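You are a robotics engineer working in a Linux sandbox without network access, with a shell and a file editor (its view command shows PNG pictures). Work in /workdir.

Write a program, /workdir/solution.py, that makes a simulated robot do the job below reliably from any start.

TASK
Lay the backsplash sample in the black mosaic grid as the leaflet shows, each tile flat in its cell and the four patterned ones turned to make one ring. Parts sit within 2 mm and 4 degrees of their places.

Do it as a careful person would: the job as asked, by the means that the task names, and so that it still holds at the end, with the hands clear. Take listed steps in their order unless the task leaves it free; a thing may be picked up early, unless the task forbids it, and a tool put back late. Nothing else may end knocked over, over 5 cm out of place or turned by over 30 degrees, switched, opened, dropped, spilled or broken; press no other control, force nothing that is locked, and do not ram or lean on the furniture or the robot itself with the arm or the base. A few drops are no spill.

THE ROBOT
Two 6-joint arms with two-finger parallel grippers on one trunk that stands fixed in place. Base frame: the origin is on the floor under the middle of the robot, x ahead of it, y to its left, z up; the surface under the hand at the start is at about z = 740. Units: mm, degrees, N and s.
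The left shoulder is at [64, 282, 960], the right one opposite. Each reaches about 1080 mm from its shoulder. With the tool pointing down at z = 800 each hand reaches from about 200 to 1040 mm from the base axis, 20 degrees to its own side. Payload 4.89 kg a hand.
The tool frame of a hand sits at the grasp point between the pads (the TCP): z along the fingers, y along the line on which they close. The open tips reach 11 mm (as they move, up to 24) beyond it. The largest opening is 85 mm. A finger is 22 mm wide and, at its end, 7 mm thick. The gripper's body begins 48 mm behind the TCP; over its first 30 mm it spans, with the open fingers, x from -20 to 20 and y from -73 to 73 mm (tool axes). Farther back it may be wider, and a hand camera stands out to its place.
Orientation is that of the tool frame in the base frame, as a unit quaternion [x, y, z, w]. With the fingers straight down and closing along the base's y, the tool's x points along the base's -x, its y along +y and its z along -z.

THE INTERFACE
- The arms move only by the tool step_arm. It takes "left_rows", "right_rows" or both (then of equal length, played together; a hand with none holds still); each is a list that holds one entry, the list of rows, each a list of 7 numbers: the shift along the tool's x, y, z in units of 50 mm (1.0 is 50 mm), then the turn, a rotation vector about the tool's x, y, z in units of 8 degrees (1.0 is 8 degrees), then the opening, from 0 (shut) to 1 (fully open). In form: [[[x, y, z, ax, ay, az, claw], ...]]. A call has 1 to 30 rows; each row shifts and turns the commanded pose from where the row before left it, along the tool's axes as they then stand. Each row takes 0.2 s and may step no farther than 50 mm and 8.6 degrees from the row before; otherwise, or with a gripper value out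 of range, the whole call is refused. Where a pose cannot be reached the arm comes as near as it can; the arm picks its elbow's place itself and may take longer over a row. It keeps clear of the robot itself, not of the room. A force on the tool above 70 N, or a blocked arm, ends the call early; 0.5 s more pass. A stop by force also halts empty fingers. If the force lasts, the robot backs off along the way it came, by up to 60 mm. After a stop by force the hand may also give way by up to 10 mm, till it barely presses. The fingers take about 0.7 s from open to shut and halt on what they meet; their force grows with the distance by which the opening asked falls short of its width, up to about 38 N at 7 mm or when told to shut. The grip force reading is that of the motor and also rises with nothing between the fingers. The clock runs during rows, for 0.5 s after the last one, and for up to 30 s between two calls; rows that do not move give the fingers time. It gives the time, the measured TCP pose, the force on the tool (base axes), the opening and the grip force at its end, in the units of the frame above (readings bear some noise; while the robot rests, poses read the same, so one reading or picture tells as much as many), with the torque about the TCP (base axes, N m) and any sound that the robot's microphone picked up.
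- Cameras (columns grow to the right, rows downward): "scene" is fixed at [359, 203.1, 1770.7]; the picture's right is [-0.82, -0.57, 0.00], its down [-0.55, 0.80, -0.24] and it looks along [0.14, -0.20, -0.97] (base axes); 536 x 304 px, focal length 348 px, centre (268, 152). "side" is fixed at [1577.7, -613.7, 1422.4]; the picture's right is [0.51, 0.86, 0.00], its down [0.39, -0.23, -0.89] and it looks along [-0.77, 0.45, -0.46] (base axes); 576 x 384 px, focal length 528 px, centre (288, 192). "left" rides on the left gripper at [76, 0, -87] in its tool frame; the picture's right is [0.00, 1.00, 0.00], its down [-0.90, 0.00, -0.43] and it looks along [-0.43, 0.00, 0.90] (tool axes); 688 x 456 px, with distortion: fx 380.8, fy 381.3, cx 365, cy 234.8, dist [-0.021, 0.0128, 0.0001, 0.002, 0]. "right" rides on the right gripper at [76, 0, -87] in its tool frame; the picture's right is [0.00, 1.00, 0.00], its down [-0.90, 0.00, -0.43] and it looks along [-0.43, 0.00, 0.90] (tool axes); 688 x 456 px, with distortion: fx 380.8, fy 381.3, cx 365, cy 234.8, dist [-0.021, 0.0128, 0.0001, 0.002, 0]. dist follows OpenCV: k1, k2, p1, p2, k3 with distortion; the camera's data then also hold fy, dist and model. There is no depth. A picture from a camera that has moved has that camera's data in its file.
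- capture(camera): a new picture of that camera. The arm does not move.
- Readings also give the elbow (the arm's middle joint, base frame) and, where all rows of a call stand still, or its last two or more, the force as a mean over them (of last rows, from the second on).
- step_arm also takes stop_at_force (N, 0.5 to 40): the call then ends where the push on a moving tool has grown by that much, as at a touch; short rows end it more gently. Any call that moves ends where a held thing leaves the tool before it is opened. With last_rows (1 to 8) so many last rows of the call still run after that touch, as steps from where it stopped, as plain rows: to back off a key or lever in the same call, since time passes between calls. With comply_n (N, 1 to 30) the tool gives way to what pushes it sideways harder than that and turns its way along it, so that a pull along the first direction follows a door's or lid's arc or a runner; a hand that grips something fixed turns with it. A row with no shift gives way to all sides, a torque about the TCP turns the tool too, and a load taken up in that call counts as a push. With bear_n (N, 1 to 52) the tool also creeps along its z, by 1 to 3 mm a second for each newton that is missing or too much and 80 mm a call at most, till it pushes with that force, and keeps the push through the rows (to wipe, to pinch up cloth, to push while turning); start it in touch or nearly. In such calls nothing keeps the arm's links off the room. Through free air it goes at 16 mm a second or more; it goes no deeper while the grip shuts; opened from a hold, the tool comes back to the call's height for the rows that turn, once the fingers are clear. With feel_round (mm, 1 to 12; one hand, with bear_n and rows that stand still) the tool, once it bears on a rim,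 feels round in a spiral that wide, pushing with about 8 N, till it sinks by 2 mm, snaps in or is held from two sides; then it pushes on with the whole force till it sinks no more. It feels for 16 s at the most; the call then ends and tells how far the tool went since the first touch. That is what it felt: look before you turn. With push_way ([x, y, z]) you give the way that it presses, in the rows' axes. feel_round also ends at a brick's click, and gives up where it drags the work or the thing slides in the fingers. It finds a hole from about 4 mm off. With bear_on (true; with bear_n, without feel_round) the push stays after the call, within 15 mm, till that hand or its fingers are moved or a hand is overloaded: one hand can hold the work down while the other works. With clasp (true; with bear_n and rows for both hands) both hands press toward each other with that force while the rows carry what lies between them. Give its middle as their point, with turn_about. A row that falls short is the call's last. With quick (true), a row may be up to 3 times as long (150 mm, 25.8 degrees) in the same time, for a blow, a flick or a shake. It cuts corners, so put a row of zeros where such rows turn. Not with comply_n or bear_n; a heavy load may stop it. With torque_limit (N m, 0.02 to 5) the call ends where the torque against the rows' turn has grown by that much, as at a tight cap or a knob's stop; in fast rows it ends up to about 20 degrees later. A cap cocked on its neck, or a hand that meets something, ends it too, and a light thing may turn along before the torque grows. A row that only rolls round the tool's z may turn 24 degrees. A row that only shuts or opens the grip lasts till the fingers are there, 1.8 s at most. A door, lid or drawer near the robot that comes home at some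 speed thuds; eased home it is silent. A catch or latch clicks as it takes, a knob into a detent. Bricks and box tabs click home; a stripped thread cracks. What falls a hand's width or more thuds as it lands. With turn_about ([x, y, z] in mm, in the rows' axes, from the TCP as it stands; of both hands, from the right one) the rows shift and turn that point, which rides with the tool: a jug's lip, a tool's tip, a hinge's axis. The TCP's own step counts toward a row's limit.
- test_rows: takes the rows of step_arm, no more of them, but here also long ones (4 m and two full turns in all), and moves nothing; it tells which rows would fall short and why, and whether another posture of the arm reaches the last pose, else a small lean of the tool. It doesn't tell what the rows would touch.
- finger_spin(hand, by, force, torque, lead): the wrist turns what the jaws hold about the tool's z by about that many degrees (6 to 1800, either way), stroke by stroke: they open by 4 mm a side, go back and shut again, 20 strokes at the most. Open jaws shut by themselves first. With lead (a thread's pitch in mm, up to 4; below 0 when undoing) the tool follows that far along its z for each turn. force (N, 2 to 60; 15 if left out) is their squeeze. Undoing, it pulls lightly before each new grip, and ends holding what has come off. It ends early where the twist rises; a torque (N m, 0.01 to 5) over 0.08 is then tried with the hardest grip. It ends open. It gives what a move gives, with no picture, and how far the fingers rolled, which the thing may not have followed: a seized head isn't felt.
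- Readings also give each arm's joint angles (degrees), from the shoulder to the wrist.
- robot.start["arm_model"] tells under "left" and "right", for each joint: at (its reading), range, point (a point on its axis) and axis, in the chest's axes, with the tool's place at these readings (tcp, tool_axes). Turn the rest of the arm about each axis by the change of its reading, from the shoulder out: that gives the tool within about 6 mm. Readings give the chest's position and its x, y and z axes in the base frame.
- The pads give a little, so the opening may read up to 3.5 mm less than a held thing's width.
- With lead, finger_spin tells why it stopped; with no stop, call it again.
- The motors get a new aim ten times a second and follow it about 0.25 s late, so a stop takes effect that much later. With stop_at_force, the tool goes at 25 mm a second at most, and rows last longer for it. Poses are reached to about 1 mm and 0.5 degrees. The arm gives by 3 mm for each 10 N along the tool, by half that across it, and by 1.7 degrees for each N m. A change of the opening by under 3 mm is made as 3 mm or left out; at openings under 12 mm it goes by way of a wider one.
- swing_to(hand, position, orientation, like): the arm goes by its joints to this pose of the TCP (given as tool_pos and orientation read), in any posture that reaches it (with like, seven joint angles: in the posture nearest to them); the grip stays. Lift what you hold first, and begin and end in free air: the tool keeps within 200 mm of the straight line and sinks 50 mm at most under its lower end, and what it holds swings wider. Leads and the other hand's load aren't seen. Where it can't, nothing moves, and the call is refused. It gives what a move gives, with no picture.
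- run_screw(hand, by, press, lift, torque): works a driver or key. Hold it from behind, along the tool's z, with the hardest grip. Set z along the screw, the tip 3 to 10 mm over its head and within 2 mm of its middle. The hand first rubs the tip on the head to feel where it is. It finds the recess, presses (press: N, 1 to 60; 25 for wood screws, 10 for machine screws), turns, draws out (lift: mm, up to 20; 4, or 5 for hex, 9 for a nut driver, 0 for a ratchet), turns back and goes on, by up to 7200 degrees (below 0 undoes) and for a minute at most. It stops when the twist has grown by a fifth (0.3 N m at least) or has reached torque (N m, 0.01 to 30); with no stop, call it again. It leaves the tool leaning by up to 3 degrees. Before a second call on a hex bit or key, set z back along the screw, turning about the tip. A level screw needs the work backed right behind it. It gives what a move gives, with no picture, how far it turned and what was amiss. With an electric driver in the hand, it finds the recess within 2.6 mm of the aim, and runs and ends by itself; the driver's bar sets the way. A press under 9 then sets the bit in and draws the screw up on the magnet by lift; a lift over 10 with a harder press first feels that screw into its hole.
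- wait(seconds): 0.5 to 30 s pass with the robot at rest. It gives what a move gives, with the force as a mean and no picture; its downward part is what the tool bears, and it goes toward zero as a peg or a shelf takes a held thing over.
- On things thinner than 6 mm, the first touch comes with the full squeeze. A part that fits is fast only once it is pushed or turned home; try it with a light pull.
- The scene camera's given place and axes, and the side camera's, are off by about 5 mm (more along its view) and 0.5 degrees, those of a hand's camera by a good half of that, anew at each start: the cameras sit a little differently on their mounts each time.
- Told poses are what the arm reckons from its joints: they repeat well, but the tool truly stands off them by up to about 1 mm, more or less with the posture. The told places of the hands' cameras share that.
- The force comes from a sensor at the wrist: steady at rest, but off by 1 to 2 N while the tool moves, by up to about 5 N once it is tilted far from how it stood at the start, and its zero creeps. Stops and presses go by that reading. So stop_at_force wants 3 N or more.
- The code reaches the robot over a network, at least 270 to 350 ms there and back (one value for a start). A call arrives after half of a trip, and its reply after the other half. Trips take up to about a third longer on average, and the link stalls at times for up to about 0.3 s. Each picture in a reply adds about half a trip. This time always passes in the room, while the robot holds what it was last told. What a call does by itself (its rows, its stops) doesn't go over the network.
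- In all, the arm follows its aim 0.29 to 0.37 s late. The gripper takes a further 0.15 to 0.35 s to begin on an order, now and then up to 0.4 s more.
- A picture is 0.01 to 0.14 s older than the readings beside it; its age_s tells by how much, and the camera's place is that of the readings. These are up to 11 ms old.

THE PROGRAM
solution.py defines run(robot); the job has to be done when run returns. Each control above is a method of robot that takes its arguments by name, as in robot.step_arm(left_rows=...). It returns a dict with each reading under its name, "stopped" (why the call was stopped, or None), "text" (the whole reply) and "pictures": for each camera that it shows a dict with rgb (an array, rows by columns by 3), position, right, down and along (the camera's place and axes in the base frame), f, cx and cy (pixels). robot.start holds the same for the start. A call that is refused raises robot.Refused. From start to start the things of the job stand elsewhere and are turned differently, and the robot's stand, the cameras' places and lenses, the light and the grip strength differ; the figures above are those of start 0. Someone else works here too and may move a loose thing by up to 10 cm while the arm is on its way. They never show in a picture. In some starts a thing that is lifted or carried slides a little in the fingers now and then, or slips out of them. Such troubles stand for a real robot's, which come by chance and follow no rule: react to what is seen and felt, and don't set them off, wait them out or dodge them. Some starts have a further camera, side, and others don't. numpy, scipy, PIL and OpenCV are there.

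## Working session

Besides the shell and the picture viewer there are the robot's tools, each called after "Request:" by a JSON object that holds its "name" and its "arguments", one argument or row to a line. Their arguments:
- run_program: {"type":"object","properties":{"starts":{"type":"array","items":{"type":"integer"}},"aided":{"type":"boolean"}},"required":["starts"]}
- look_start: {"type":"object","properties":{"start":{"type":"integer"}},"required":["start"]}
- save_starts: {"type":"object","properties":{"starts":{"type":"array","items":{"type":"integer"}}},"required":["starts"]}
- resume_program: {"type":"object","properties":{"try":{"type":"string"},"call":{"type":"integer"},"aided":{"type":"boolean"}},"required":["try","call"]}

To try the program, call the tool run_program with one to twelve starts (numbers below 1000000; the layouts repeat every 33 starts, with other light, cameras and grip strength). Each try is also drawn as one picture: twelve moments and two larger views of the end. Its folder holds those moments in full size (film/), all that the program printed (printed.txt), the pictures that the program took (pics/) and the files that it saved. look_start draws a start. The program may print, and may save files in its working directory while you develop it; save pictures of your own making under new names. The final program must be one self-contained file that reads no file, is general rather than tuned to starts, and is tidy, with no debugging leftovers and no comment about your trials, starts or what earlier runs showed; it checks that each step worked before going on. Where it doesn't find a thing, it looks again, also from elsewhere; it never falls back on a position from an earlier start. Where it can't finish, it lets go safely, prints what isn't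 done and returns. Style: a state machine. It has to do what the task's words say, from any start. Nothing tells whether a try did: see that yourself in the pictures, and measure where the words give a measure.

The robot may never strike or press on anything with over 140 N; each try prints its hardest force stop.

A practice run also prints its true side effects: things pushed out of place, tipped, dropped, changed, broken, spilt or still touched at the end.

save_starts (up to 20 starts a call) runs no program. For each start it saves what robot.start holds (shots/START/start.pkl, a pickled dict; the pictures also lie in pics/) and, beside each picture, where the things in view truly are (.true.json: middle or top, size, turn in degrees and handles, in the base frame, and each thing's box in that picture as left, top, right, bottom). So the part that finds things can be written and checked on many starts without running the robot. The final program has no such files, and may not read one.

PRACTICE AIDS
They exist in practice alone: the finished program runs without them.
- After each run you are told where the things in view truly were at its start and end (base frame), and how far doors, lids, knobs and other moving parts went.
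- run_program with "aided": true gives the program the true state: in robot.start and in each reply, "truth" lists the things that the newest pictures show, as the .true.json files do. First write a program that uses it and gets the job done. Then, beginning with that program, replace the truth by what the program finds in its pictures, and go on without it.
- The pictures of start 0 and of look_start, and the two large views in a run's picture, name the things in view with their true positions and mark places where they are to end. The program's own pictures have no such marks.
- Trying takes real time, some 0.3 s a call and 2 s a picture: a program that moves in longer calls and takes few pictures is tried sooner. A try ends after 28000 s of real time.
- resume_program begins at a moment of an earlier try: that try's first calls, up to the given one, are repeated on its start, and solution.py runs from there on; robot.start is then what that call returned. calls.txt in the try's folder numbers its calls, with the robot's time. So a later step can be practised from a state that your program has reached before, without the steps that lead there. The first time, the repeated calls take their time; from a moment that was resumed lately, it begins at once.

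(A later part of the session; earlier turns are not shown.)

```bash
cd /workdir/dev; cat parts/60_plan.py
```

```text
# ------------------------------------------------------------------ planning

FINGER_HALF, FINGER_THICK = 11.0, 7.5
GRIP_DEPTH, LEAST_DEPTH = 7.0, 4.8
HOVER = 58.0            # of the TCP over a grasp, for a look at the tile
PRESS_HOVER = 30.0      # of the shut fingers over a tile, before and after a slide
CARRY_Z = TABLE_Z + 72  # of the TCP with a load
SHOVE_GAP = 8.0         # between the fingers and the grid before a push
LOW_TOP = TABLE_Z + 36  # tiles and grid stay below this
MARGINS = (6.0, -2.0, -10.0)    # round the arm's ample balls; the later ones where there is no other way
AJAR = 72.0             # the opening of an empty hand on its way


@dataclass
class Grasp:
    arm: Arm
    tile: Tile
    key: tuple          # side, quarter turns against the tile, shift along the fingers' width
    aim: np.ndarray
    opening: float
    cost: float

    @property
    def held(self):
        """The tile in the tool's frame."""
        return np.linalg.inv(tool_frame(self.aim)) @ frame_of(self.tile.pose)


@dataclass
class Carry:
    """Take a tile to a cell or, if that is None, to a place on the bench."""
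    grasp: Grasp
    cell: int
    target: np.ndarray  # the tile's frame there


@dataclass
class Drag:
    """Slide a tile, or with None the grid, under the shut fingers."""
    arm: Arm
    tile: Tile
    key: tuple
    aim: np.ndarray     # where the fingers bear on it
    shift: np.ndarray


def shifted(pose, xy):
    return pose + np.r_[xy, 0, 0, 0, 0]


def touching(aims):
    """The aims at which the lowest part of the shut fingers, not the TCP, is at these aims' places."""
    aims = np.array(aims, float)
    tips = np.array([(x, y, tip_length(0)) for x in (-11, 11) for y in (-7, 7)])
    corners = np.einsum("...ij,kj->...ki", axes_of(aims), tips)
    weights = np.exp(-corners[..., 2:])
    aims[..., :3] -= (weights * corners).sum(-2) / weights.sum(-2)
    return aims


class Planner:
    def __init__(self, world, arms):
        self.world, self.arms = world, arms
        self.margin = MARGINS[0]

    def without(self, tiles, plan, *arguments):
        """What a plan gives with some tiles out of the way."""
        known, self.world.tiles = self.world.tiles, [t for t in self.world.tiles if t not in tiles]
        result = plan(*arguments)
        self.world.tiles = known
        return result

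    # -- what the arms can do

    def leeway(self, arm, aims, width, load=None):
        """For each aim the reach to spare and the arm's room; `load` is a kind and its held frame."""
        aims = np.asarray(aims, float)
        spare, centres, radii = arm.posture(aims, width)
        room = (self.world.room.room_round(centres) - radii).min(1)
        room = np.minimum(room, (centres[:, :, 2] - radii - LOW_TOP)[:, radii > 23].min(1) + 6)
        if load:
            kind, held = load
            half = kind.size[1] / 2
            spots = apply(held, np.outer([-1, 0, 1], [kind.size[0] / 2 - half, 0, 0]))
            spots = aims[:, None, :3] + np.einsum("nij,kj->nki", axes_of(aims), spots)
            room = np.minimum(room, self.world.room.room_round(spots).min(1) - 1.3 * half)
        return spare - 10, room - self.margin

    def ease(self, arm, aims, width, rise, load=None):
        """How well the arm can come down on each aim; below 0 if it can't."""
        aims = arm.unwound(aims)
        column = np.concatenate([moved(aims, z=k * rise) for k in (0, 0.5, 1)])
        return np.minimum(*self.leeway(arm, column, width, load)).reshape(3, -1).min(0)

    def route(self, arm, goal, width, load=None):
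        """Aims that lead the arm clear of everything to a goal, as short and low as may be."""
        start, goal = arm.aim, arm.unwound(goal)
        spare, room = self.leeway(arm, [start, goal], width, load)
        least_spare, least_room = min(spare.min(), 0) - 3, min(room.min() - 1, 12)

        def length(way):
            steps = np.diff([start, *way], axis=0)
            return np.linalg.norm(steps[:, :3] * [1, 1, 3 if load else 1], axis=1).sum()

        ways = [[goal], [np.r_[start[:3], goal[3:]], goal], [np.r_[goal[:3], start[3:]], goal]]
        middle, low = (start + goal) / 2, max(start[2], goal[2])
        for z in {low, low + 50, low + 120, max(low, 1080), max(low, 1180)}:
            ways += [[at_height(start, z), goal], [at_height(goal, z), goal],
                     [at_height(start, z), at_height(goal, z), goal]]
            for x, y in itertools.product((-240, -120, -50, 0, 50, 120, 240), repeat=2):
                via = at_height(moved(middle, x, y), z)
                first, last = np.r_[via[:3], start[3:]], np.r_[via[:3], goal[3:]]
                ways += [[via, goal], [first, last, goal], [at_height(start, z), first, last, goal],
                         [first, last, at_height(goal, z), goal]]
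        for way in sorted(ways, key=lambda way: round(length(way)) + 5 * len(way)):
            aims = between([start, *way], 15, 6 * DEG)
            spare, room = self.leeway(arm, aims, width, load)
            ends = np.minimum(np.arange(len(aims)), np.arange(len(aims))[::-1])
            if spare.min() >= least_spare and (room >= np.minimum(least_room + ends, max(least_room, 8))).all():
                yield way

    def viewpoints(self, arm, point, distances, yaws=None):
        """Aims from which the hand's camera has a point in the middle of its picture, the best first."""
        bearing = arm.bearing(np.asarray(point))
        yaws = bearing + np.arange(-150, 151, 30) * DEG if yaws is None else yaws
        options = list(itertools.product(distances, yaws, np.array([0, 15, 30, 45, -15]) * DEG))
        aims = np.array([np.r_[point, lean * heading(bearing), yaw] for _, yaw, lean in options])
        axes = axes_of(aims)
        sight = axes @ [-np.sin(15 * DEG), 0, np.cos(15 * DEG)]
        distance = np.array([option[0] for option in options])
        aims[:, :3] -= distance[:, None] * sight + axes @ arm.lens[:3, 3]
        aims = arm.unwound(aims)
        spare, room = self.leeway(arm, aims, OPEN)
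        eyes = np.asarray(point) - distance[:, None] * sight
        good = (spare > 15) & (room > 15) & (aims[:, 2] > LOW_TOP + 40) & (aims[:, 0] > 280)
        cost = distance * (1 + 1.5 * (1 + sight[:, 2])) + 15 * np.abs(aims[:, 5] - arm.aim[5]) + 60 * np.hypot(*aims[:, 3:5].T)
        return [aims[k] for k in np.argsort(cost)
                if good[k] and not self.world.room.hidden(eyes[k], np.array([point], float))[0]]

    # -- taking a tile

    def bite(self, tile, quarter, along):
        """Where the fingers find room beside a tile: aim, opening and cost; None if they don't."""
        yaw, width = tile.pose[5] + quarter * 90 * DEG, tile.kind.size[1]
        middle = tile.pose[:2] + along * heading(yaw)
        top = tile.top(middle + np.outer([-1, 1], width / 2 * heading(yaw + 90 * DEG))).min()
        best = None
        for play in (6.0, 4.5, 3.2, 2.3):
            one = patch((-FINGER_HALF - 2, FINGER_HALF + 2), (width / 2, width / 2 + FINGER_THICK + play + min(play, 3)))
            under = self.world.floor(middle + turned(np.vstack([one, -one]), yaw), tile).max()
            tips = max(top - GRIP_DEPTH, under + 0.3)
            cost = 3 * (6 - play) + 0.5 * abs(along) + 12 * (tips - top + GRIP_DEPTH)
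            if top - tips >= LEAST_DEPTH and (best is None or cost < best[2]):
                best = np.r_[middle, tips + tip_length(width), 0, 0, yaw], width + 2 * play, cost
            if tips == top - GRIP_DEPTH:
                break
        return best

    def grasps(self, tile, arms=None, margin=0.0):
        """The ways to take a tile, the best first."""
        arms = [arm for arm in arms or self.arms if np.linalg.norm(tile.pose[:2] - arm.base[:2]) < 950 - margin]
        square = tile.kind.size[0] == tile.kind.size[1]
        found = []
        for quarter, along in itertools.product((0, 1) if square else (0,), (0, 7, -7) if square else (0, 12, -12, 22, -22)):
            bite = self.bite(tile, quarter, along) if arms else None
            for arm in arms if bite else ():
                aim, opening, cost = bite
                aims = arm.unwound([aim, aim + [0, 0, 0, 0, 0, np.pi]])
                ease = np.minimum(self.ease(arm, aims, opening, HOVER), self.ease(arm, moved(aims, z=HOVER), AJAR, 0))
                for half in (0, 1):
                    key = (arm.side, quarter + 2 * half, along * (1 - 2 * half))
                    if ease[half] >= margin and key not in tile.barred:
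                        found.append(Grasp(arm, tile, key, aims[half], opening, cost + max(0, 30 - ease[half])))
        return sorted(found, key=lambda grasp: grasp.cost)

    def regrasp(self, grasp):
        """The same grasp on a tile that has been measured anew."""
        there = Tile(grasp.tile.kind, grasp.tile.pose, 0.0)
        found = self.without([grasp.tile], self.grasps, there, [grasp.arm], -4)
        return next((replace(g, tile=grasp.tile) for g in found if g.key == grasp.key), None)

    # -- laying it

    def seats(self, arm, kind, held, cell, grid=None):
        """The ways to hold a tile in a cell: the tile's frames, the aims and how easy each is."""
        frames = [self.world.cell(cell, grid) @ frame_of([0, 0, 0, 0, 0, 2 * np.pi * k / kind.turns])
                  for k in range(kind.turns)]
        aims = arm.unwound([aim_of(frame @ np.linalg.inv(held)) for frame in frames])
        return frames, aims, self.ease(arm, aims, kind.size[1] + 10, HOVER - 10, (kind, held))

    def best_seat(self, arm, kind, held, cell, yaw, margin=0.0):
        """The cost and the tile's frame of the best of them, for a hand that comes with this yaw."""
        frames, aims, ease = self.seats(arm, kind, held, cell)
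        options = []
        for frame, aim, room in zip(frames, aims, ease):
            fingers = frame[:2, 3] + np.outer([-1, 1], (kind.size[1] / 2 + 6) * heading(aim[5] + 90 * DEG))
            crowded = self.world.floor(fingers).max() > GRID_Z + GRID_RIDGE + 1
            if room >= margin:
                options.append((max(0, 30 - room) + 3 * abs(aim[5] - yaw) + 8 * crowded, frame))
        return min(options, key=lambda option: option[0], default=None)

    def lowest(self, aim, width):
        """The least height of the TCP at which the fingertips stay clear of what lies below."""
        one = patch((-FINGER_HALF, FINGER_HALF), (width / 2 + 0.5, width / 2 + FINGER_THICK))
        under = self.world.floor(aim[:2] + turned(np.vstack([one, -one]), aim[5])).max()
        return under + tip_length(width) + FINGER_HALF * np.hypot(*aim[3:5])

    def best_carry(self, grasps, cell):
        """The cost and the plan of the best way to bring a tile to a cell with one of these grasps."""
        best = (np.inf, None)
        for grasp in grasps:
            if grasp.cost < best[0]:
                seat = self.best_seat(grasp.arm, grasp.tile.kind, grasp.held, cell, grasp.aim[5])
                cost = grasp.cost + seat[0] if seat else np.inf
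                if cost < best[0]:
                    best = (cost, Carry(grasp, cell, seat[1]))
        return best

    def servers(self, cell, grid=None, margin=0.0):
        """The arms that can lay a tile in a cell."""
        kind = PLAN[cell][0]
        tool = np.r_[0, 0, kind.size[2] / 2 - GRIP_DEPTH + tip_length(kind.size[1]), 0, 0, 0]
        turns = (0, 90, 180, 270) if kind is PATTERNED else (0,)
        helds = [np.linalg.inv(tool_frame(tool + [0, 0, 0, 0, 0, turn * DEG])) for turn in turns]
        return [arm for arm in self.arms
                if any(self.seats(arm, kind, held, cell, grid)[2].max() >= margin for held in helds)]

    # -- making a tile available

    def gaps(self, points, things):
        return np.min([gap_to(points, pose, size) for pose, size in things], 0)

    def is_free(self, kind, pose):
        return self.gaps(outline(pose, pose[5], kind.size), self.world.things()).min() > 8

    def places(self, tile, near, avoid=(), gap=20.0):
        """Free poses for a tile on the bench, the nearest first."""
        room, things = self.world.room, self.world.things(tile) + list(avoid)
        xy = room.xy[::2, ::2][room.usable[::2, ::2] > tile.kind.size[1] / 2 + 2]
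        xy = xy[self.gaps(xy, things) > tile.kind.size[1] / 2 + gap]
        yaws = self.world.grid[5] + np.arange(0, 360, 30) * DEG
        for spot in xy[np.argsort(np.linalg.norm(xy - near[:2], axis=1))]:
            edges = spot + turned(outline((0, 0), 0, tile.kind.size, 12), yaws[:, None])
            free = (self.gaps(edges, things).min(1) > gap) & (room.usable[room.index(edges)].min(1) > 0)
            for yaw in sorted(yaws[free], key=lambda yaw: abs(wrap(yaw - near[5]))):
                yield lying(tile.kind, spot, yaw)

    def grasps_at(self, tile, pose, arms, margin):
        """The grasps that there would be on a tile if it lay at this pose."""
        grasps = self.without([tile], self.grasps, Tile(tile.kind, pose, 0.0), arms, margin)
        return [grasp for grasp in grasps if grasp.cost < 26 and abs(grasp.key[2]) < 10]

    def resting_place(self, arm, tile, held, takers, avoid=()):
        """A tile's frame on the bench, where this arm can put it and one of the takers can take it."""
        for gap in (20.0, 14.0):
            for pose in self.places(tile, tile.pose, avoid, gap):
                if all(min(np.linalg.norm(pose[:2] - a.base[:2]) for a in group) < 905 for group in ([arm], takers)):
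                    aim = aim_of(frame_of(pose) @ np.linalg.inv(held))
                    if (self.ease(arm, [aim], AJAR, HOVER, (tile.kind, held))[0] >= 5
                            and self.grasps_at(tile, pose, takers, 10)):
                        return frame_of(pose)
        return None

    def presses(self, tile):
        """The ways to put a fingertip on a tile, the best first: arm, key, aim."""
        xs, ys = ({0.0, max(side / 2 - 10, 0), -max(side / 2 - 10, 0)} for side in tile.kind.size[:2])
        options = np.array(list(itertools.product(xs, ys, (0, 15, 26, 34, 42, 50), range(-60, 61, 15),
                                                  (0, 45, -45, 90, -90, 160, -160))))
        spots, (lean, swing, turn) = options[:, :2], options[:, 2:].T
        xy, found = tile.pose[:2] + turned(spots, tile.pose[5]), []
        for arm in self.arms:
            way = np.arctan2(*(tile.pose[:2] - arm.base[:2])[::-1]) + swing * DEG
            aims = np.c_[xy, tile.top(xy), (lean * DEG)[:, None] * heading(way), way + turn * DEG]
            aims = arm.unwound(touching(aims))
            ease = self.ease(arm, aims, 0, PRESS_HOVER)
            cost = (lean + 20 * (spots != 0).sum(1) + np.abs(swing) / 4 + np.abs(turn) / 20
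                    + 2 * np.maximum(0, 20 - ease))
            found += [(cost[k], arm, (arm.side, *options[k, :3]), aims[k]) for k in np.flatnonzero(ease >= 0)]
        return [press[1:] for press in sorted(found, key=lambda press: press[0]) if press[2] not in tile.barred]

    def lanes(self, tile, takers, avoid):
        """Straight slides that end where a tile can be taken: the shift and the tiles in the way."""
        room, edge = self.world.room, outline(tile.pose, tile.pose[5], tile.kind.size, 8)
        steps, found = np.arange(0, 270, 10.0), []
        others = [t for t in self.world.tiles if t is not tile]
        for way in heading(np.arange(0, 360, 10) * DEG):
            swept = edge + steps[:, None, None] * way
            gaps = np.array([gap_to(swept, pose, size).min(1) for pose, size in self.world.things(tile)])
            tight = gaps < np.minimum(gaps[:, :1] - 1, 6)
            standing = room.top[room.index(swept)]
            hemmed = ((standing > 0) & (standing < LOW_TOP + 15)).sum(1)
            inland = room.usable[room.index(swept.mean(1))]
            for k in range(2, len(steps)):
                if tight[0, k] or hemmed[k] > hemmed[0] or inland[k] < min(inland[0], 20):
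                    break
                blockers = [t for t, close, gap in zip(others, tight[1:], gaps[1:]) if close[:k + 1].any()]
                pose = shifted(tile.pose, steps[k] * way)
                if len(blockers) > 2 or (avoid and self.gaps(swept[k], avoid).min() < 8):
                    continue
                if self.without(blockers, self.grasps_at, tile, pose, takers, 12):
                    found.append((steps[k] * way, blockers))
                    break
        return sorted(found, key=lambda lane: 200 * len(lane[1]) + np.linalg.norm(lane[0]))

    def free_up(self, tile, takers, avoid=(), depth=2):
        """A move that helps to bring a tile out of the zones, to where one of the takers can take it."""
        grasps = self.grasps(tile)
        for arm in self.arms:
            for grasp in [grasp for grasp in grasps if grasp.arm is arm][:2]:
                target = self.resting_place(arm, tile, grasp.held, takers, avoid)
                if target is not None:
                    return Carry(grasp, None, target)
        presses = self.presses(tile)
        for shift, blockers in self.lanes(tile, takers if grasps else self.arms, avoid)[:8] if presses else ():
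            drag = next((Drag(arm, tile, key, aim, shift) for arm, key, aim in presses[:40]
                         if self.ease(arm, np.linspace(aim, moved(aim, *shift), 6), 0, PRESS_HOVER).min() >= 0), None)
            if drag and not blockers:
                return drag
            if drag and depth:
                lane = [(shifted(tile.pose, share * shift), tile.kind.size) for share in np.linspace(0, 1, 9)]
                move = self.free_up(blockers[0], self.arms, [*avoid, *lane], depth - 1)
                if move:
                    return move
        return None

    # -- bringing the grid within reach

    def hook(self, shift):
        """A pull on the grid, by a rib of an empty cell."""
        way, options = unit(shift), []
        for cell in self.world.empty():
            kind, frame = PLAN[cell][0], self.world.cell(cell)
            half = np.abs(way @ frame[:2, :2]) @ kind.size[:2] / 2
            xy = frame[:2, 3] + way * max(half - FINGER_HALF - 3, 0)
            ahead, aside = turned(xy - self.world.grid[:2], -np.arctan2(way[1], way[0]))
            across = half < FINGER_HALF + 1
            for arm, turn in itertools.product(self.arms, (90, -90) if across else (0, 180)):
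                yaw = np.arctan2(way[1], way[0]) + turn * DEG
                aim = arm.unwound(touching([*xy, GRID_Z + GRID_FLOOR, 0, 0, yaw]))
                ease = self.ease(arm, np.linspace(aim, moved(aim, *shift), 4), 0, HOVER).min()
                if ease >= 0:
                    cost = 3 * abs(aside) - ahead + 200 * (kind is LINER) + max(0, 40 - ease) + 3 * abs(aim[5] - arm.aim[5])
                    options.append((cost, Drag(arm, None, (), aim, shift)))
        return min(options, key=lambda option: option[0], default=(0, None))[1]

    def shove(self, shift):
        """A push on a side of the grid with both open fingers, for the greater part of a shift."""
        grid = self.world.grid
        side = round(wrap(np.arctan2(shift[1], shift[0]) - grid[5]) / (90 * DEG))
        yaw = grid[5] + side * 90 * DEG
        way = heading(yaw)
        xy = grid[:2] - (GRID_SIZE[side % 2] / 2 + FINGER_HALF + SHOVE_GAP) * way
        shift, options = (shift @ way + SHOVE_GAP) * way, []
        for arm, turn in itertools.product(self.arms, (0, np.pi)):
            aim = arm.unwound([*xy, TABLE_Z + 4.5 + tip_length(OPEN), 0, 0, yaw + turn])
            ease = self.ease(arm, np.linspace(aim, moved(aim, *shift), 4), OPEN, HOVER).min()
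            options += [(min(ease, 30) - 5 * arm.parked - turn, Drag(arm, None, (), aim, shift))] if ease >= -6 else []
        return max(options, key=lambda option: option[0], default=(0, None))[1]

    def bring_grid(self):
        """A move that helps to bring every empty cell within an arm's reach."""
        world = self.world
        ways = heading(world.grid[5] + np.arange(4) * 90 * DEG)
        cells = sorted(world.empty(), key=lambda cell: len(self.servers(cell)))
        for margin, distance, way in itertools.product((8, 0), np.arange(10, 171, 10), ways):
            there = shifted(world.grid, distance * way)
            edge = outline(there, there[5], GRID_SIZE[:2] + 10)
            if (world.room.inland[world.room.index(there)] < 60 or world.room.top[world.room.index(edge)].any()
                    or not all(self.servers(cell, there, margin) for cell in cells)):
                continue
            lane = [(shifted(world.grid, share * distance * way), GRID_SIZE) for share in (0.5, 1.1)]
            blockers = [t for t in world.tiles
                        if self.gaps(outline(t.pose, t.pose[5], t.kind.size), lane).min() < 8]
            move = self.free_up(blockers[0], self.arms, lane) if blockers else self.hook(distance * way)
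            if move:
                return move
        return None

    def next_move(self, kind):
        """What to do next toward laying the tiles of this kind; None if there is no way."""
        for self.margin in MARGINS:
            move = self.move_for(kind)
            if move:
                return move
        return None

    def move_for(self, kind):
        world = self.world
        if not all(self.servers(cell) for cell in world.empty()):
            move = self.bring_grid()
            if move:
                return move
        tiles, cells = world.loose(kind), [cell for cell in world.empty(kind) if self.servers(cell)]
        grasps = [self.grasps(tile) for tile in tiles]
        options = [[self.best_carry(own, cell) for cell in cells] for own in grasps]
        if not tiles or not cells:
            return None
        pairs = list(zip(*linear_sum_assignment([[min(cost, 1e4) for cost, _ in row] for row in options])))
        direct = [options[t][c] for t, c in pairs if options[t][c][1]]
        if direct:
            return min(direct, key=lambda option: option[0] + 100 * option[1].grasp.arm.parked)[1]
        takers = [arm for arm in self.arms if any(arm in self.servers(cell) for cell in cells)]
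        for tile in sorted(tiles, key=lambda tile: tile.pose[0]):
            move = self.free_up(tile, takers)
            if move:
                return move
        return None
```

```bash
cd /workdir/dev; cat parts/70_job.py; cat wrap.py lg.sh mk.sh replay.py show.py
```

```text
# ------------------------------------------------------------------- the job

STATIONS = ((455, 1245, -14 * DEG), (490, 1280, 25 * DEG))   # x, z and lean for a look at the bench
MOST_STEPS, MOST_TROUBLES, MOST_SURVEYS = 500, 45, 3


class NoWay(Trouble):
    """An arm can't get to a place; it has not moved."""


class Job:
    """A state machine: each state is a method that gives the next one."""

    def __init__(self, robot):
        self.robot, readings = robot, dict(robot.start)
        self.arms = [Arm(robot, side, readings) for side in ("left", "right")]
        self.arm = self.arms[1]
        self.world = self.planner = self.move = self.load = None
        self.stations, self.close_views, self.surveyed_grid, self.surveys = [], [], None, 0
        self.unsearched = []
        self.pulled = np.zeros(2)

    def run(self):
        state, troubles = self.survey, 0
        for _ in range(MOST_STEPS):
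            try:
                state = state()
            except (Trouble, self.robot.Refused) as trouble:
                print(f"{state.__name__}: {trouble}")
                troubles += 1
                state = self.recover if troubles <= MOST_TROUBLES else None
            if state is None:
                break
        self.finish()

    # -- moving and looking

    def held_on(self, stopped):
        """Checks, after a move, that it ran through and that the load is still there."""
        if self.load and stopped:
            self.arm.grip(0)
        if self.load and self.arm.width < self.load.tile.kind.size[1] - 5:
            raise Trouble(f"the {self.load.tile.kind.name} tile left the hand")
        if stopped:
            raise Trouble(f"the {self.arm.side} arm was stopped: {stopped}")

    def travel(self, goal):
        arm, load = self.arm, self.load and (self.load.tile.kind, self.load.held)
        ways = self.planner.route(arm, goal, arm.width if load else max(arm.width, arm.opening), load)
        way = next((way for way in itertools.islice(ways, 6) if arm.can_follow(way)), None)
        if way is None:
            raise NoWay(f"the {arm.side} arm has no way to {np.round(goal[:3])}")
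        arm.parked = False
        self.held_on(arm.move(*way, step=25.0 if load else 45.0))

    def park(self, arm):
        if not arm.parked:
            self.arm = arm
            self.travel(arm.rest)
            arm.parked = True

    def go(self, arm, goal, opening=None):
        """Brings an arm to a goal, with the other one out of its way."""
        for other in self.arms:
            if other is not arm:
                self.park(other)
        self.arm = arm
        if opening is not None:
            arm.opening = opening
        self.travel(goal)

    def view_of(self, point, distances):
        """A picture of a place, by the arm at work if it can."""
        arms = [self.arm] if self.load else sorted(self.arms, key=lambda arm: arm is not self.arm)
        for some in (distances, np.add(distances, 200)):
            for arm in arms:
                for aim in self.planner.viewpoints(arm, point, some)[:3]:
                    try:
                        self.go(arm, aim, None if self.load else AJAR)
                    except NoWay:
                        continue
                    return arm.look()
        raise Trouble(f"no camera gets a view of {np.round(point)}")

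    def find_grid_again(self):
        """Finds the grid after it has been moved."""
        for distances in ((260, 320), (400, 480)):
            view = self.view_of(self.world.grid[:3], distances)
            if self.world.seek_grid(view, [self.load.solid(view)] if self.load else []):
                return
        raise Trouble("the grid does not show")

    # -- getting to know the bench

    def survey(self):
        """Takes pictures from high up, finds the grid in them and maps what stands round it."""
        self.surveys += 1
        for arm in self.arms:
            if self.planner:
                self.park(arm)
            arm.opening = OPEN
        move_both(self.arms, [at_height(arm.aim, max(arm.aim[2], 1150)) for arm in self.arms])
        self.stations, aside = [], 230 + 40 * (self.surveys - 1)
        for x, z, lean in STATIONS:
            pictures = []
            for back, out in ((0, 0), (0, 80), (70, 0)):
                dx, dz = back * heading(lean + 25 * DEG)
                move_both(self.arms, [np.array([x - dx, arm.outward * (aside + out), z - dz, lean, 0, 0])
                                      for arm in self.arms])
                pictures.append([arm.look() for arm in self.arms])
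            for arm, views in zip(self.arms, zip(*pictures)):
                self.stations.append((arm, views[0], apply(np.linalg.inv(views[0].frame), stereo_points(*views))))
        move_both(self.arms, [arm.rest for arm in self.arms])
        for arm in self.arms:
            arm.parked = True
        views = [view for _, view, _ in self.stations]
        score, grid = max((find_grid(view, AREA_LOW, AREA_HIGH) for view in views), key=lambda found: found[0])
        for arm in self.arms:
            colours = [bench_colour(view, grid) for own, view, _ in self.stations if own is arm]
            arm.bench = next((colour for colour in colours if colour is not None), None)
        if score < (0.45 if self.world else 0.7) or any(arm.bench is None for arm in self.arms):
            print("survey: the grid does not show")
            return self.survey if self.surveys < MOST_SURVEYS else None
        if self.world is None:
            self.world = World(None, grid)
            self.planner = Planner(self.world, self.arms)
        self.world.set_grid(grid)
        self.surveyed_grid = self.world.grid
        self.map_room()
        return self.calibrate

    def map_room(self):
        for arm, view, _ in self.stations:
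            view.remount(arm.mount)
            view.bench = arm.bench
        points = trusted_points([apply(view.frame, cloud) for _, view, cloud in self.stations],
                                [view for _, view, _ in self.stations])
        self.world.room = Room(points, self.surveyed_grid, self.world.things()[1:])

    def calibrate(self):
        """Finds how a hand's camera truly sits, by looks at the grid from several sides."""
        arm = next((arm for arm in self.arms if not arm.calibrated), None)
        if arm is None:
            return self.take_stock
        world, fits, yaws = self.world, [], []
        for distance in (280, 200, 300, 220, 260, 240, 320, 210):
            options = self.planner.viewpoints(arm, world.grid[:3], np.array([0, 50, 110]) + distance)
            if not options:
                break
            aim = max(options, key=lambda aim: min([70 * DEG] + [abs(wrap(aim[5] - yaw)) for yaw in yaws]))
            yaws.append(aim[5])
            try:
                self.go(arm, aim, OPEN)
            except NoWay:
                continue
            before, fit = world.grid, world.seek_grid(arm.look(), loose=8.0)
            if np.linalg.norm(world.grid[:2] - before[:2]) > 14:
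                fits, yaws = [], yaws[-1:]
            fits += [fit] if fit else []
            if len(fits) == 4:
                break
        if len(fits) < 3:
            raise Trouble(f"the {arm.side} camera got too few views of the grid")
        mount, grid, miss = solve_mount(fits)
        if miss > 0.7:
            raise Trouble(f"the {arm.side} camera's views of the grid do not agree")
        arm.mount, arm.calibrated = mount, True
        world.set_grid(grid)
        self.close_views += [fit.edges[0].view for fit in fits]
        return self.calibrate

    def take_stock(self):
        """Finds the tiles and the free parts of the bench in the pictures so far."""
        world, views = self.world, [view for _, view, _ in self.stations]
        grid, world.grid, world.tiles = world.grid, self.surveyed_grid, []
        self.map_room()
        for view in views:
            world.notice(view, 1150)
        self.map_room()
        world.grid = grid
        for view in self.close_views:
            world.notice(view)
        world.room.map_bench(views, [(self.surveyed_grid, GRID_SIZE)] + world.things())
        self.close_views, self.unsearched = [], world.search_spots()
        return self.choose

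    # -- deciding

    def choose(self):
        """Picks the next move toward the first of the leaflet's steps that is not done."""
        world = self.world
        if not world.empty():
            return self.return_grid
        if self.unsearched and any(len(world.loose(kind)) < len(world.empty(kind)) for kind in KINDS):
            return self.search
        self.move = self.planner.next_move(PLAN[world.empty()[0]][0])
        if isinstance(self.move, Carry):
            return self.pick
        if isinstance(self.move, Drag):
            return self.drag_tile if self.move.tile else self.pull_grid
        print(f"choose: no way to lay a {PLAN[world.empty()[0]][0].name} tile")
        return self.survey if self.surveys < MOST_SURVEYS else None

    def search(self):
        """Looks at the next place where a missing tile may lie."""
        self.world.notice(self.view_of(np.r_[self.unsearched.pop(0), TABLE_Z + 10], (370, 440)), 750)
        return self.choose

    def miss_tile(self, tile, near):
        if tile in self.world.tiles:
            self.world.tiles.remove(tile)
        self.unsearched = [near[:2], *self.world.search_spots(near)]

    def confirm(self, tile, view):
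        """Tells whether a tile still lies where it is to be taken; looks once more if the picture doesn't show it."""
        if tile in self.world.notice(view):
            return True
        if tile in self.world.tiles and tile not in self.world.notice(self.view_of(tile.pose[:3], (200, 260)), 700):
            self.miss_tile(tile, tile.pose)
        elif tile not in self.world.tiles:
            self.miss_tile(tile, tile.pose)
        return False

    # -- carrying a tile

    def pick(self):
        grasp = self.move.grasp
        arm, tile, key = grasp.arm, grasp.tile, grasp.key
        tile.barred.add(key)
        for _ in range(3):
            self.go(arm, moved(grasp.aim, z=HOVER), AJAR)
            if not self.confirm(tile, arm.look()):
                return self.choose
            grasp = self.planner.regrasp(grasp)
            if grasp is None:
                return self.choose
            if arm.miss(grasp.aim) < 25:
                break
        arm.opening = grasp.opening
        arm.move(moved(grasp.aim, z=30), step=20.0)
        arm.settle(moved(grasp.aim, z=16), 1.0)
        short = arm.feel_down(grasp.aim[2])
        if short > 1.8 or arm.miss(grasp.aim) > 3:
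            raise Trouble(f"the fingers stay {short:.1f} mm short of their grasp")
        arm.grip(0)
        if abs(arm.width - tile.kind.size[1]) > 3.5:
            raise Trouble(f"the fingers shut to {arm.width:.1f} mm on the {tile.kind.name} tile")
        self.world.tiles.remove(tile)
        self.load = Load(tile, key[1], gripped(arm.tool, tile.pose, key[1]))
        self.held_on(arm.move(at_height(arm.aim, max(arm.aim[2] + 15, CARRY_Z)), step=12.0))
        return self.carry

    def seat(self):
        """The aim that puts the load where it is to go; None if the arm can't bring it there."""
        arm, load, move = self.arm, self.load, self.move
        if move.cell is not None:
            seat = self.planner.best_seat(arm, load.tile.kind, load.held, move.cell, arm.aim[5], -6)
            move.target = seat and seat[1]
        return None if move.target is None else arm.unwound(aim_of(move.target @ np.linalg.inv(load.held)))

    def carry(self):
        """Brings the load over its place, and there measures both."""
        arm, load, world = self.arm, self.load, self.world
        for _ in range(5):
            aim = self.seat()
            if aim is None:
                break
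            self.go(arm, at_height(aim, CARRY_Z))
            view = arm.look()
            if not load.measure(view):
                break
            view.blockers.append(load.solid(view))
            if self.move.cell is None:
                world.notice(view)
                if not self.planner.is_free(load.tile.kind, pose_of(self.move.target)):
                    break
            elif world.see_grid(view) is None:
                self.find_grid_again()
                continue
            aim = self.seat()
            if aim is not None and arm.miss(aim) < 8:
                return self.lay
        raise Trouble(f"the {load.tile.kind.name} tile can't be brought to its place")

    def lay(self):
        """Lowers the load as far as the fingers can go, and lets go of it."""
        arm, load, move, world = self.arm, self.load, self.move, self.world
        aim, width = self.seat(), load.tile.kind.size[1]
        lowest = max(aim[2], self.planner.lowest(aim, width) + 1.0)
        arm.settle(at_height(aim, max(lowest + 5, aim[2] + 13)), 0.7)
        self.held_on(None)
        short = arm.feel_down(lowest)
        self.held_on(None)
        if short > 2.5:
            raise Trouble(f"the {load.tile.kind.name} tile stays {short:.1f} mm short of its place")
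        self.let_go()
        if move.cell is None:
            load.tile.put(lying(load.tile.kind, move.target[:2, 3], pose_of(move.target)[5]), 3.0)
            world.tiles.append(load.tile)
            return self.choose
        world.filled.add(move.cell)
        return self.check

    def let_go(self):
        arm, self.load = self.arm, None
        arm.grip(arm.width + 9)
        arm.rise(14)
        arm.opening = AJAR
        arm.rise(HOVER - 14)

    def check(self):
        """Looks whether the tile just laid sits in its cell."""
        view = self.arm.look()
        self.world.see_grid(view)
        fit = self.world.see_laid([view], self.move.cell)
        return self.choose

    # -- sliding things

    def slide(self, move, force):
        """Presses the shut fingers on something and draws it along; tells how far they went."""
        arm, aim = move.arm, move.aim
        self.go(arm, moved(aim, z=PRESS_HOVER), 0.0)
        arm.grip(0)
        arm.settle(moved(aim, z=12), 1.5)
        off = arm.feel_down(aim[2] - 7) - 7
        if abs(off) > 4.5:
            raise Trouble(f"the fingers meet something {off:.1f} mm off the expected height")
        start, press = arm.aim, {"bear_n": force, "push_way": list(map(float, -UP @ arm.tool[:3, :3]))}
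        stopped = arm.play(arm.still(3), **press)
        for _ in range(8):
            rest = start[:2] + move.shift - arm.aim[:2]
            if stopped or rest @ unit(move.shift) < 3:
                break
            stopped = arm.play(arm.rows([moved(arm.aim, *rest)], 5.0)[:MOST_ROWS], **press)
        went = arm.aim[:2] - start[:2]
        arm.move(moved(arm.aim, *(-2 * unit(went)), 6), moved(arm.aim, z=PRESS_HOVER), step=15.0)
        return went

    def drag_tile(self):
        """Slides a tile to where it can be taken."""
        tile, world = self.move.tile, self.world
        if tile.doubt > 2.5:
            before = tile.pose
            if tile not in world.notice(self.view_of(tile.pose[:3], (220, 280, 350)), 750):
                self.miss_tile(tile, before)
            tile.doubt = min(tile.doubt, 2.5)
            return self.choose
        tile.barred.add(self.move.key)
        before, barred = tile.pose, tile.barred
        tile.put(shifted(before, self.slide(self.move, 5.0)), 10.0)
        if tile not in world.notice(self.view_of(tile.pose[:3], (220, 280, 350)), 750):
            self.miss_tile(tile, tile.pose)
        for other in world.loose(tile.kind):
            if np.linalg.norm(other.pose[:2] - before[:2]) < 8:
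                other.barred |= barred
        return self.choose

    def pull_grid(self):
        """Pulls the grid nearer, so that the arms reach all of its cells."""
        world = self.world
        before = world.grid
        self.go(self.move.arm, moved(self.move.aim, z=HOVER + 30), AJAR)
        if world.see_grid(self.arm.look()) is None:
            self.find_grid_again()
        if np.linalg.norm(world.grid[:2] - before[:2]) > 2:
            return self.choose
        self.move.shift = self.move.shift + 4 * unit(self.move.shift)
        world.grid = shifted(before, self.slide(self.move, 11.0))
        self.find_grid_again()
        self.pulled += world.grid[:2] - before[:2]
        return self.choose

    def return_grid(self):
        """Pushes the grid back by as much as it was pulled."""
        world = self.world
        if np.linalg.norm(self.pulled) < 15:
            return self.inspect
        self.find_grid_again()
        push = self.planner.shove(-self.pulled)
        if push is None:
            print("return_grid: the grid can't be pushed back")
            return self.inspect
        arm, before = push.arm, world.grid
        self.go(arm, moved(push.aim, z=HOVER), OPEN)
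        arm.settle(moved(push.aim, z=30), 1.5)
        if arm.feel_down(push.aim[2]) > 2.5:
            raise Trouble("the fingers don't get down beside the grid")
        arm.move(moved(push.aim, *push.shift), step=5.0, stop_at_force=35.0)
        went = arm.aim[:2] - push.aim[:2]
        arm.move(moved(arm.aim, *(-8 * unit(went))), moved(arm.aim, *(-8 * unit(went)), HOVER), step=15.0)
        world.grid = shifted(before, went - SHOVE_GAP * unit(went))
        self.find_grid_again()
        gained = world.grid[:2] - before[:2]
        self.pulled += gained
        return self.return_grid if np.linalg.norm(gained) > 8 else self.inspect

    # -- ending

    def inspect(self):
        self.find_grid_again()
        return None

    def recover(self):
        """Gets the hand up and clear after a step that went wrong."""
        arm, load = self.arm, self.load
        if self.planner is None:
            return None
        if load and arm.width < load.tile.kind.size[1] - 5:
            self.load = load = None
            self.unsearched = [arm.aim[:2], *self.world.search_spots(arm.aim)]
        if load is None and arm.opening == 0 and arm.width > 4:
            arm.grip(arm.width + 9)
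        if arm.aim[2] < CARRY_Z - 3:
            arm.move(at_height(arm.aim, CARRY_Z), step=12.0)
        if load:
            load.tile.pose = pose_of(arm.tool @ load.held)
            self.move.cell, self.move.target = None, self.planner.resting_place(arm, load.tile, load.held, self.arms)
            return self.carry
        return self.choose if all(arm.calibrated for arm in self.arms) else self.calibrate

    def finish(self):
        for arm in self.arms if self.planner else ():
            try:
                self.park(arm)
            except Trouble as trouble:
                print(f"finish: {trouble}")
        empty = self.world.empty() if self.world else range(len(PLAN))
        if empty:
            print("Not done: cells without their tile:", ", ".join(PLAN[cell][0].name for cell in empty))
        else:
            print("Done: all tiles are laid.")


def run(robot):
    Job(robot).run()


# ======================= dev wrapper (not part of the final program) =======================
import pickle, time, traceback, functools
LOG = []
def log(*a):
    LOG.append(' '.join(str(x) for x in a))
def r1(x, n=1):
    return np.round(np.asarray(x, float), n).tolist()
def p6(p):
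    return r1(np.r_[p[:3], np.asarray(p[3:6]) / DEG])
class Rec:
    def __init__(self, robot):
        self._r, self.start, self.Refused, self.calls, self.truth, self.t = robot, robot.start, robot.Refused, [], robot.start.get('truth'), 0
        self.hardest = 0
    def __getattr__(self, name):
        def call(**k):
            reply = getattr(self._r, name)(**k)
            keep = {a: b for a, b in reply.items() if a != 'pictures'}
            keep['pictures'] = {c: {**p, 'rgb': None} for c, p in reply.get('pictures', {}).items()}
            self.calls.append((name, k, keep))
            if name == 'capture' and 'truth' in reply: self.truth = reply['truth']
            self.t = reply.get('t', self.t)
            if name == 'step_arm':
                side = 'left' if 'left_rows' in k else 'right'
                if reply['stopped'] or 'short' in reply['text'] or 'sound' in reply['text'].lower():
                    extra = [l for l in reply['text'].split('\n') if 'short' in l or 'sound' in l.lower()]
                    log(f'   #{len(self.calls)} stop:', reply['stopped'], extra, r1(reply[side + '_tool_pos']), 'F', reply[side + '_ft_force'], 'w', reply[side + '_gripper_width'])
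            if name == 'test_rows' and 'short' in reply['text']: log(f'   #{len(self.calls)} test:', reply['text'][:170])
            if name == 'capture': log(f'   #{len(self.calls)} pic', k['camera'])
            return reply
        return call
REC = None
def true_of(name, xy):
    c = [t for t in REC.truth or [] if name in t['name']]
    if not c: return None
    t = min(c, key=lambda t: np.linalg.norm(np.array(t['centre'][:2]) - xy[:2]))
    return t
def err(name, pose, period):
    t = true_of(name, pose)
    if t is None: return ''
    return f"err {r1(pose[:3] - t['centre'])} {wrap(pose[5] / DEG - t['yaw'], period):.1f} tilt {t['tilt']}"
def spy(cls, name, after):
    f = getattr(cls, name)
    @functools.wraps(f)
    def g(self, *a, **k):
        out = f(self, *a, **k)
        try: after(self, out, *a, **k)
        except Exception: log('spy failed', name, traceback.format_exc()[-300:])
        return out
    setattr(cls, name, g)
def state_spy(name):
    f = getattr(Job, name)
    @functools.wraps(f)
    def g(self):
        m = self.move; d = ''
        if name == 'pick': d = f'{m.grasp.tile.kind.name} {p6(m.grasp.tile.pose)} {m.grasp.key} open {m.grasp.opening} cost {m.grasp.cost:.0f} -> cell {m.cell} margin {self.planner.margin}'
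        if name in ('drag_tile', 'pull_grid'): d = f'{m.tile and (m.tile.kind.name, p6(m.tile.pose))} {m.arm.side} {p6(m.aim)} shift {r1(m.shift)} margin {self.planner.margin}'
        if name != 'choose': log(f'#{len(REC.calls)} t={REC.t:.0f} cpu={time.process_time() - T0:.0f}', name.upper(), d)
        try: return f(self)
        except Trouble as e:
            log('  TROUBLE', e); raise
    setattr(Job, name, g)
for _n in STATES_ if 'STATES_' in dir() else [n for n in ('survey calibrate take_stock choose search pick carry lay check nudge drag_tile pull_grid return_grid inspect recover look_for_stray set_aside finish').split() if hasattr(Job, n)]: state_spy(_n)
def _grid(w, fit, view, others=(), loose=1.0):
    log('   grid', fit and f'{p6(fit.pose)} n {fit.support} share {fit.share:.2f} {err("grid", fit.pose, 180)}')
spy(World, 'see_grid', _grid)
def _laid(w, fit, views, cell, *a, **k):
    t = true_of(PLAN[cell][0].name, w.cell(cell)[:3, 3]); c = pose_of(w.cell(cell))
    log(f'   laid {cell} shift {p6(fit.shift)} n {fit.support} share {fit.share:.2f}', t and f"true off {r1(np.array(t['centre']) - c[:3])} {wrap(t['yaw'] - c[5] / DEG, 360 / PLAN[cell][0].turns):.0f} tilt {t['tilt']}")
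spy(World, 'see_laid', _laid)
def _notice(w, shown, view, *a, **k):
    e = [(np.linalg.norm(t.pose[:2] - (true_of(t.kind.name, t.pose) or {'centre': t.pose})['centre'][:2]), t) for t in shown]
    log(f'   notice {len(shown)} known', [len(w.loose(k)) for k in KINDS], 'errs', [(t.kind.name[0], round(d, 1)) for d, t in e if d > 1.5])
spy(World, 'notice', _notice)
def _measure(l, ok, view):
    sq = frame_of([0, 0, 0, 0, 0, l.quarter * 90 * DEG])
    log('   held', ok, p6(pose_of(np.linalg.inv(frame_of([0, 0, 0, 0, np.pi, 0])) @ l.held @ sq)), err(l.tile.kind.name, pose_of(view.tool @ l.held), 360 / l.tile.kind.turns))
spy(Load, 'measure', _measure)
spy(Arm, 'feel_down', lambda a, out, z: log(f'   feel {out:.1f} at {p6(a.aim)} F {r1(a.force)}'))
spy(Arm, 'settle', lambda a, out, aim, tol: log(f'   settled #{len(REC.calls)} off {p6(a.aim - a.unwound(aim))}'))
spy(Planner, 'regrasp', lambda p, g, old: log('   regrasp', g and f'{p6(g.aim)} open {g.opening} cost {g.cost:.0f}', err(old.tile.kind.name, old.tile.pose, 360 / old.tile.kind.turns)))
_solve = solve_mount
def solve_mount(fits):
    out = _solve(fits); log('   mount', r1(np.r_[out[0][:3], out[0][3:] / DEG], 2), 'grid', p6(out[1]), f'miss {out[2]:.2f}', err('grid', out[1], 180)); return out
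T0 = 0
def run(robot):
    global REC, T0, JOB
    T0 = time.process_time(); REC = Rec(robot); JOB = Job(REC)
    try: JOB.run()
    except Exception:
        log(traceback.format_exc()); print(traceback.format_exc()[-600:])
    finally:
        print(f'calls {len(REC.calls)} pics {sum(c[0] == "capture" for c in REC.calls)} t {REC.t:.0f} cpu {time.process_time() - T0:.0f}')
        if getattr(robot, 'replaying', None) is not True:
            open('log.txt', 'w').write('\n'.join(LOG) + '\n')
            pickle.dump(({**robot.start, 'pictures': {c: {**p, 'rgb': None} for c, p in robot.start['pictures'].items()}}, REC.calls), open('calls.pkl', 'wb'))
#!/bin/bash
# lg.sh start from to : log lines between call numbers, compacted
d=$(ls -d /workdir/runs/*_start$1 | tail -1); [ -d "$1" ] && d=$1
awk -v a=${2:-0} -v b=${3:-99999} '/^#[0-9]/{n=substr($1,2)+0} n>=a&&n<=b' $d/log.txt | grep -v " pic " | sed 's/np.float64//g; s/the force on the tool changed by as much as was asked; the commanded pose now lies on the row.s line, as far along as the tool got/TOUCH/; s/, 0.0, 0.0,/,/g; s/, / /g; s/ margin 6.0//; s/ tilt 0$//; s/ cpu=[0-9]*//' | cut -c1-${4:-170}
#!/bin/bash
# dev build: solution.py = program + logging wrapper
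cd /workdir/dev; ./build.sh; cat sol.py wrap.py > soldev.py; cp soldev.py ../solution.py; python3 -c "import soldev"
import pickle,sys,glob,cv2,numpy as np
class End(Exception): pass
def pics(d): return sorted([f for f in glob.glob(d+'/pics/*.png') if not f.split('/')[-1].startswith('000_')],key=lambda f:int(f.split('/')[-1].split('_')[0]))
class Replay:
    replaying=True
    class Refused(Exception): pass
    def __init__(self,d,upto=None):
        self.start,self.calls=pickle.load(open(d+'/calls.pkl','rb')); self.k=0; self.files=iter(pics(d)); self.upto=upto or len(self.calls)
    def __getattr__(self,name):
        def call(**k):
            if self.k>=self.upto: raise End(f'end at {self.k}')
            n,a,r=self.calls[self.k]
            if n!=name: raise End(f'diverged at {self.k}: {name} vs {n}')
            self.k+=1
            return {**r,'pictures':{c:{**p,'rgb':cv2.imread(next(self.files))[...,::-1].copy()} for c,p in r['pictures'].items()}}
        return call
def rdir(x): return x if '/' in x else sorted(glob.glob(f'/workdir/runs/*_start{x}'))[-1]
def replay(x,upto=None):
    import soldev; soldev.LOG.clear(); soldev.run(Replay(rdir(x),upto)); return soldev.JOB
if __name__=='__main__':
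    import soldev
    replay(sys.argv[1],int(sys.argv[2]) if len(sys.argv)>2 else None); open('/workdir/dev/replay.txt','w').write('\n'.join(soldev.LOG))
# show.py run first last [cols w]: montage of the k-th captures (by order); or with 'c' prefix by call numbers
import sys; from replay import *; from mont import *
d=rdir(sys.argv[1]); F=pics(d)
calls=[int(l.split()[0]) for l in open(d+'/calls.txt') if l.split()[-1]=='capture']
sel=[]
for a in sys.argv[2].split(','):
    lo,hi=(a.split('-')+[a])[:2]; sel+=[(c,f) for c,f in zip(calls,F) if int(lo)<=c<=int(hi)]
cols=int(sys.argv[3]) if len(sys.argv)>3 else 4; w=int(sys.argv[4]) if len(sys.argv)>4 else 344
save('/workdir/dev/o.png',montage([cv2.imread(f)[...,::-1] for c,f in sel],cols,w,[f"{c} {f.split('_')[-1][0]}" for c,f in sel])); print(len(sel))
```

```bash
cd /workdir/dev; ./lg.sh 6 425 470 220; echo ----; grep -n -B12 -A6 "TROUBLE" ../runs/015_start2/log.txt | grep -v " pic " | cut -c1-220 | sed 's/the force on the tool changed by as much as was asked; the commanded pose now lies on the row.s line, as far along as the tool got/TOUCH/' | head -70
```

```text
#425 t=797 CARRY 
   held True [-1.0 -0.4 -25.0 0.0 1.1 0.0] err [-0.8 -0.1 -0.1] -0.2
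   grid [740.6 -43.5 749.8 0.1 -0.0 91.2] n 92 share 0.79 err [-0.4 -0.5 0.8] 0.2
#428 t=801 LAY 
   settled #429 off [0.4 -0.4 0.1 -0.1 0.1 0.1]
   feel 0.5 at [853.7 10.8 790.5 -0.1 1.2 91.2] F [-0.5 0.0 0.0]
#433 t=810 CHECK 
   grid [740.6 -43.7 749.8 0.1 -0.0 91.2] n 86 share 0.59 err [-0.4 -0.7 0.8] 0.2
   laid 13 shift [-2.4 -0.1 3.4 -0.4 0.5 -0.2] n 150 share 1.00 true off [0.5 0.3 1.0] -0
#434 t=810 RETURN_GRID 
   grid [740.7 -42.5 749.0 -0.0 0.1 90.9] n 244 share 0.98 err [-0.3 0.5 0.0] -0.1
   settled #440 off [0.2 -0.6 -0.4 -0.2 -0.1 -0.2]
   feel -0.1 at [584.0 -45.5 755.1 -0.2 -0.1 0.7] F [-0.7 -0.2 -0.1]
   #442 stop: stopped in row 9 (left hand): TOUCH [] [606.8 -45.0 755.4] F [-4.0 1.8 1.6] w 85.3
   grid [755.6 -44.7 748.9 -0.2 -0.0 90.1] n 242 share 0.91 err [-0.4 0.3 -0.1] 0.1
#446 t=829 RETURN_GRID 
   grid [755.6 -44.6 749.0 -0.3 -0.0 90.1] n 174 share 0.88 err [-0.4 0.4 -0.0] 0.1
   settled #452 off [0.0 -0.4 -0.2 -0.1 0.3 0.1]
   feel 0.3 at [598.9 -45.4 755.5 -0.1 0.3 0.2] F [-0.5 -0.6 0.4]
   #454 stop: stopped in row 6 (left hand): TOUCH [] [606.9 -45.2 754.9] F [-4.2 1.7 1.6] w 85.3
   grid [756.1 -44.5 749.0 -0.2 0.0 90.0] n 159 share 0.74 err [0.1 0.5 0.0] 0.0
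#458 t=845 INSPECT 
   grid [756.3 -44.8 748.9 -0.1 -0.0 90.1] n 160 share 0.89 err [0.3 0.2 -0.1] 0.1
#461 t=847 FINISH 
----
338-   notice 1 known [0, 0, 0, 1] errs [('b', np.float64(242.3))]
339-   regrasp [905.0, -169.8, 772.8, 0.0, 0.0, 43.6] open 28.0 cost 13 err [239.9, -33.6, -15.0] -89.4 tilt 0
340-   settled #367 off [0.2, -0.3, -0.7, -0.1, -0.0, 0.3]
341-   feel 0.1 at [905.6, -170.0, 772.9, -0.1, -0.0, 43.9] F [-0.2, -0.5, 1.2]
342-#370 t=706 cpu=86 CARRY 
344-   held True [23.6, -0.8, -25.9, 0.0, 4.0, -0.2] err [72.0, -81.3, 23.9] 0.4 tilt 0
345-   grid [728.3, -4.8, 750.9, 0.0, 0.0, 132.4] n 153 share 0.81 err [-1.7, -0.8, 0.9] -0.6 tilt 0
346-#373 t=710 cpu=87 LAY 
347-   settled #374 off [-0.5, 0.3, 0.3, 0.0, -0.1, -0.1]
348-   #375 stop: stopped in row 4 (right hand): TOUCH [] [831.5, 52.7, 793.2] F [0.0, -0.7, 1.
349-   feel 2.6 at [831.5, 52.7, 793.2, 2.7, -3.0, -47.4] F [0.0, -0.7, 1.7]
350:  TROUBLE the blue liner tile stays 2.6 mm short of its place
351-#375 t=714 cpu=87 RECOVER 
352-#376 t=715 cpu=87 CARRY 
354-   held True [20.7, -0.7, -27.1, -0.0, 0.1, -0.4] err [196.2, 49.2, 23.3] 89.1 tilt 0
355-   notice 0 known [0, 0, 0, 0] errs []
356-#379 t=719 cpu=87 LAY 
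```

```bash
cd /workdir/dev; grep -n "stop:" ../runs/015_start3/log.txt | grep -v "as much as was asked" | cut -c1-300; cat ../runs/015_start3/printed.txt | head -20
```

```text
54:   #61 stop: stopped in row 2 (left hand): the force on the tool passed its limit at 70 N (the readings are from after the stop); the commanded pose is now the measured one [] [669.3, -34.3, 779.8] F [-1.4, -0.2, 2.5] w 0.0
choose: no way to lay a long white tile
Done: all tiles are laid.
calls 424 pics 89 t 818 cpu 130
```

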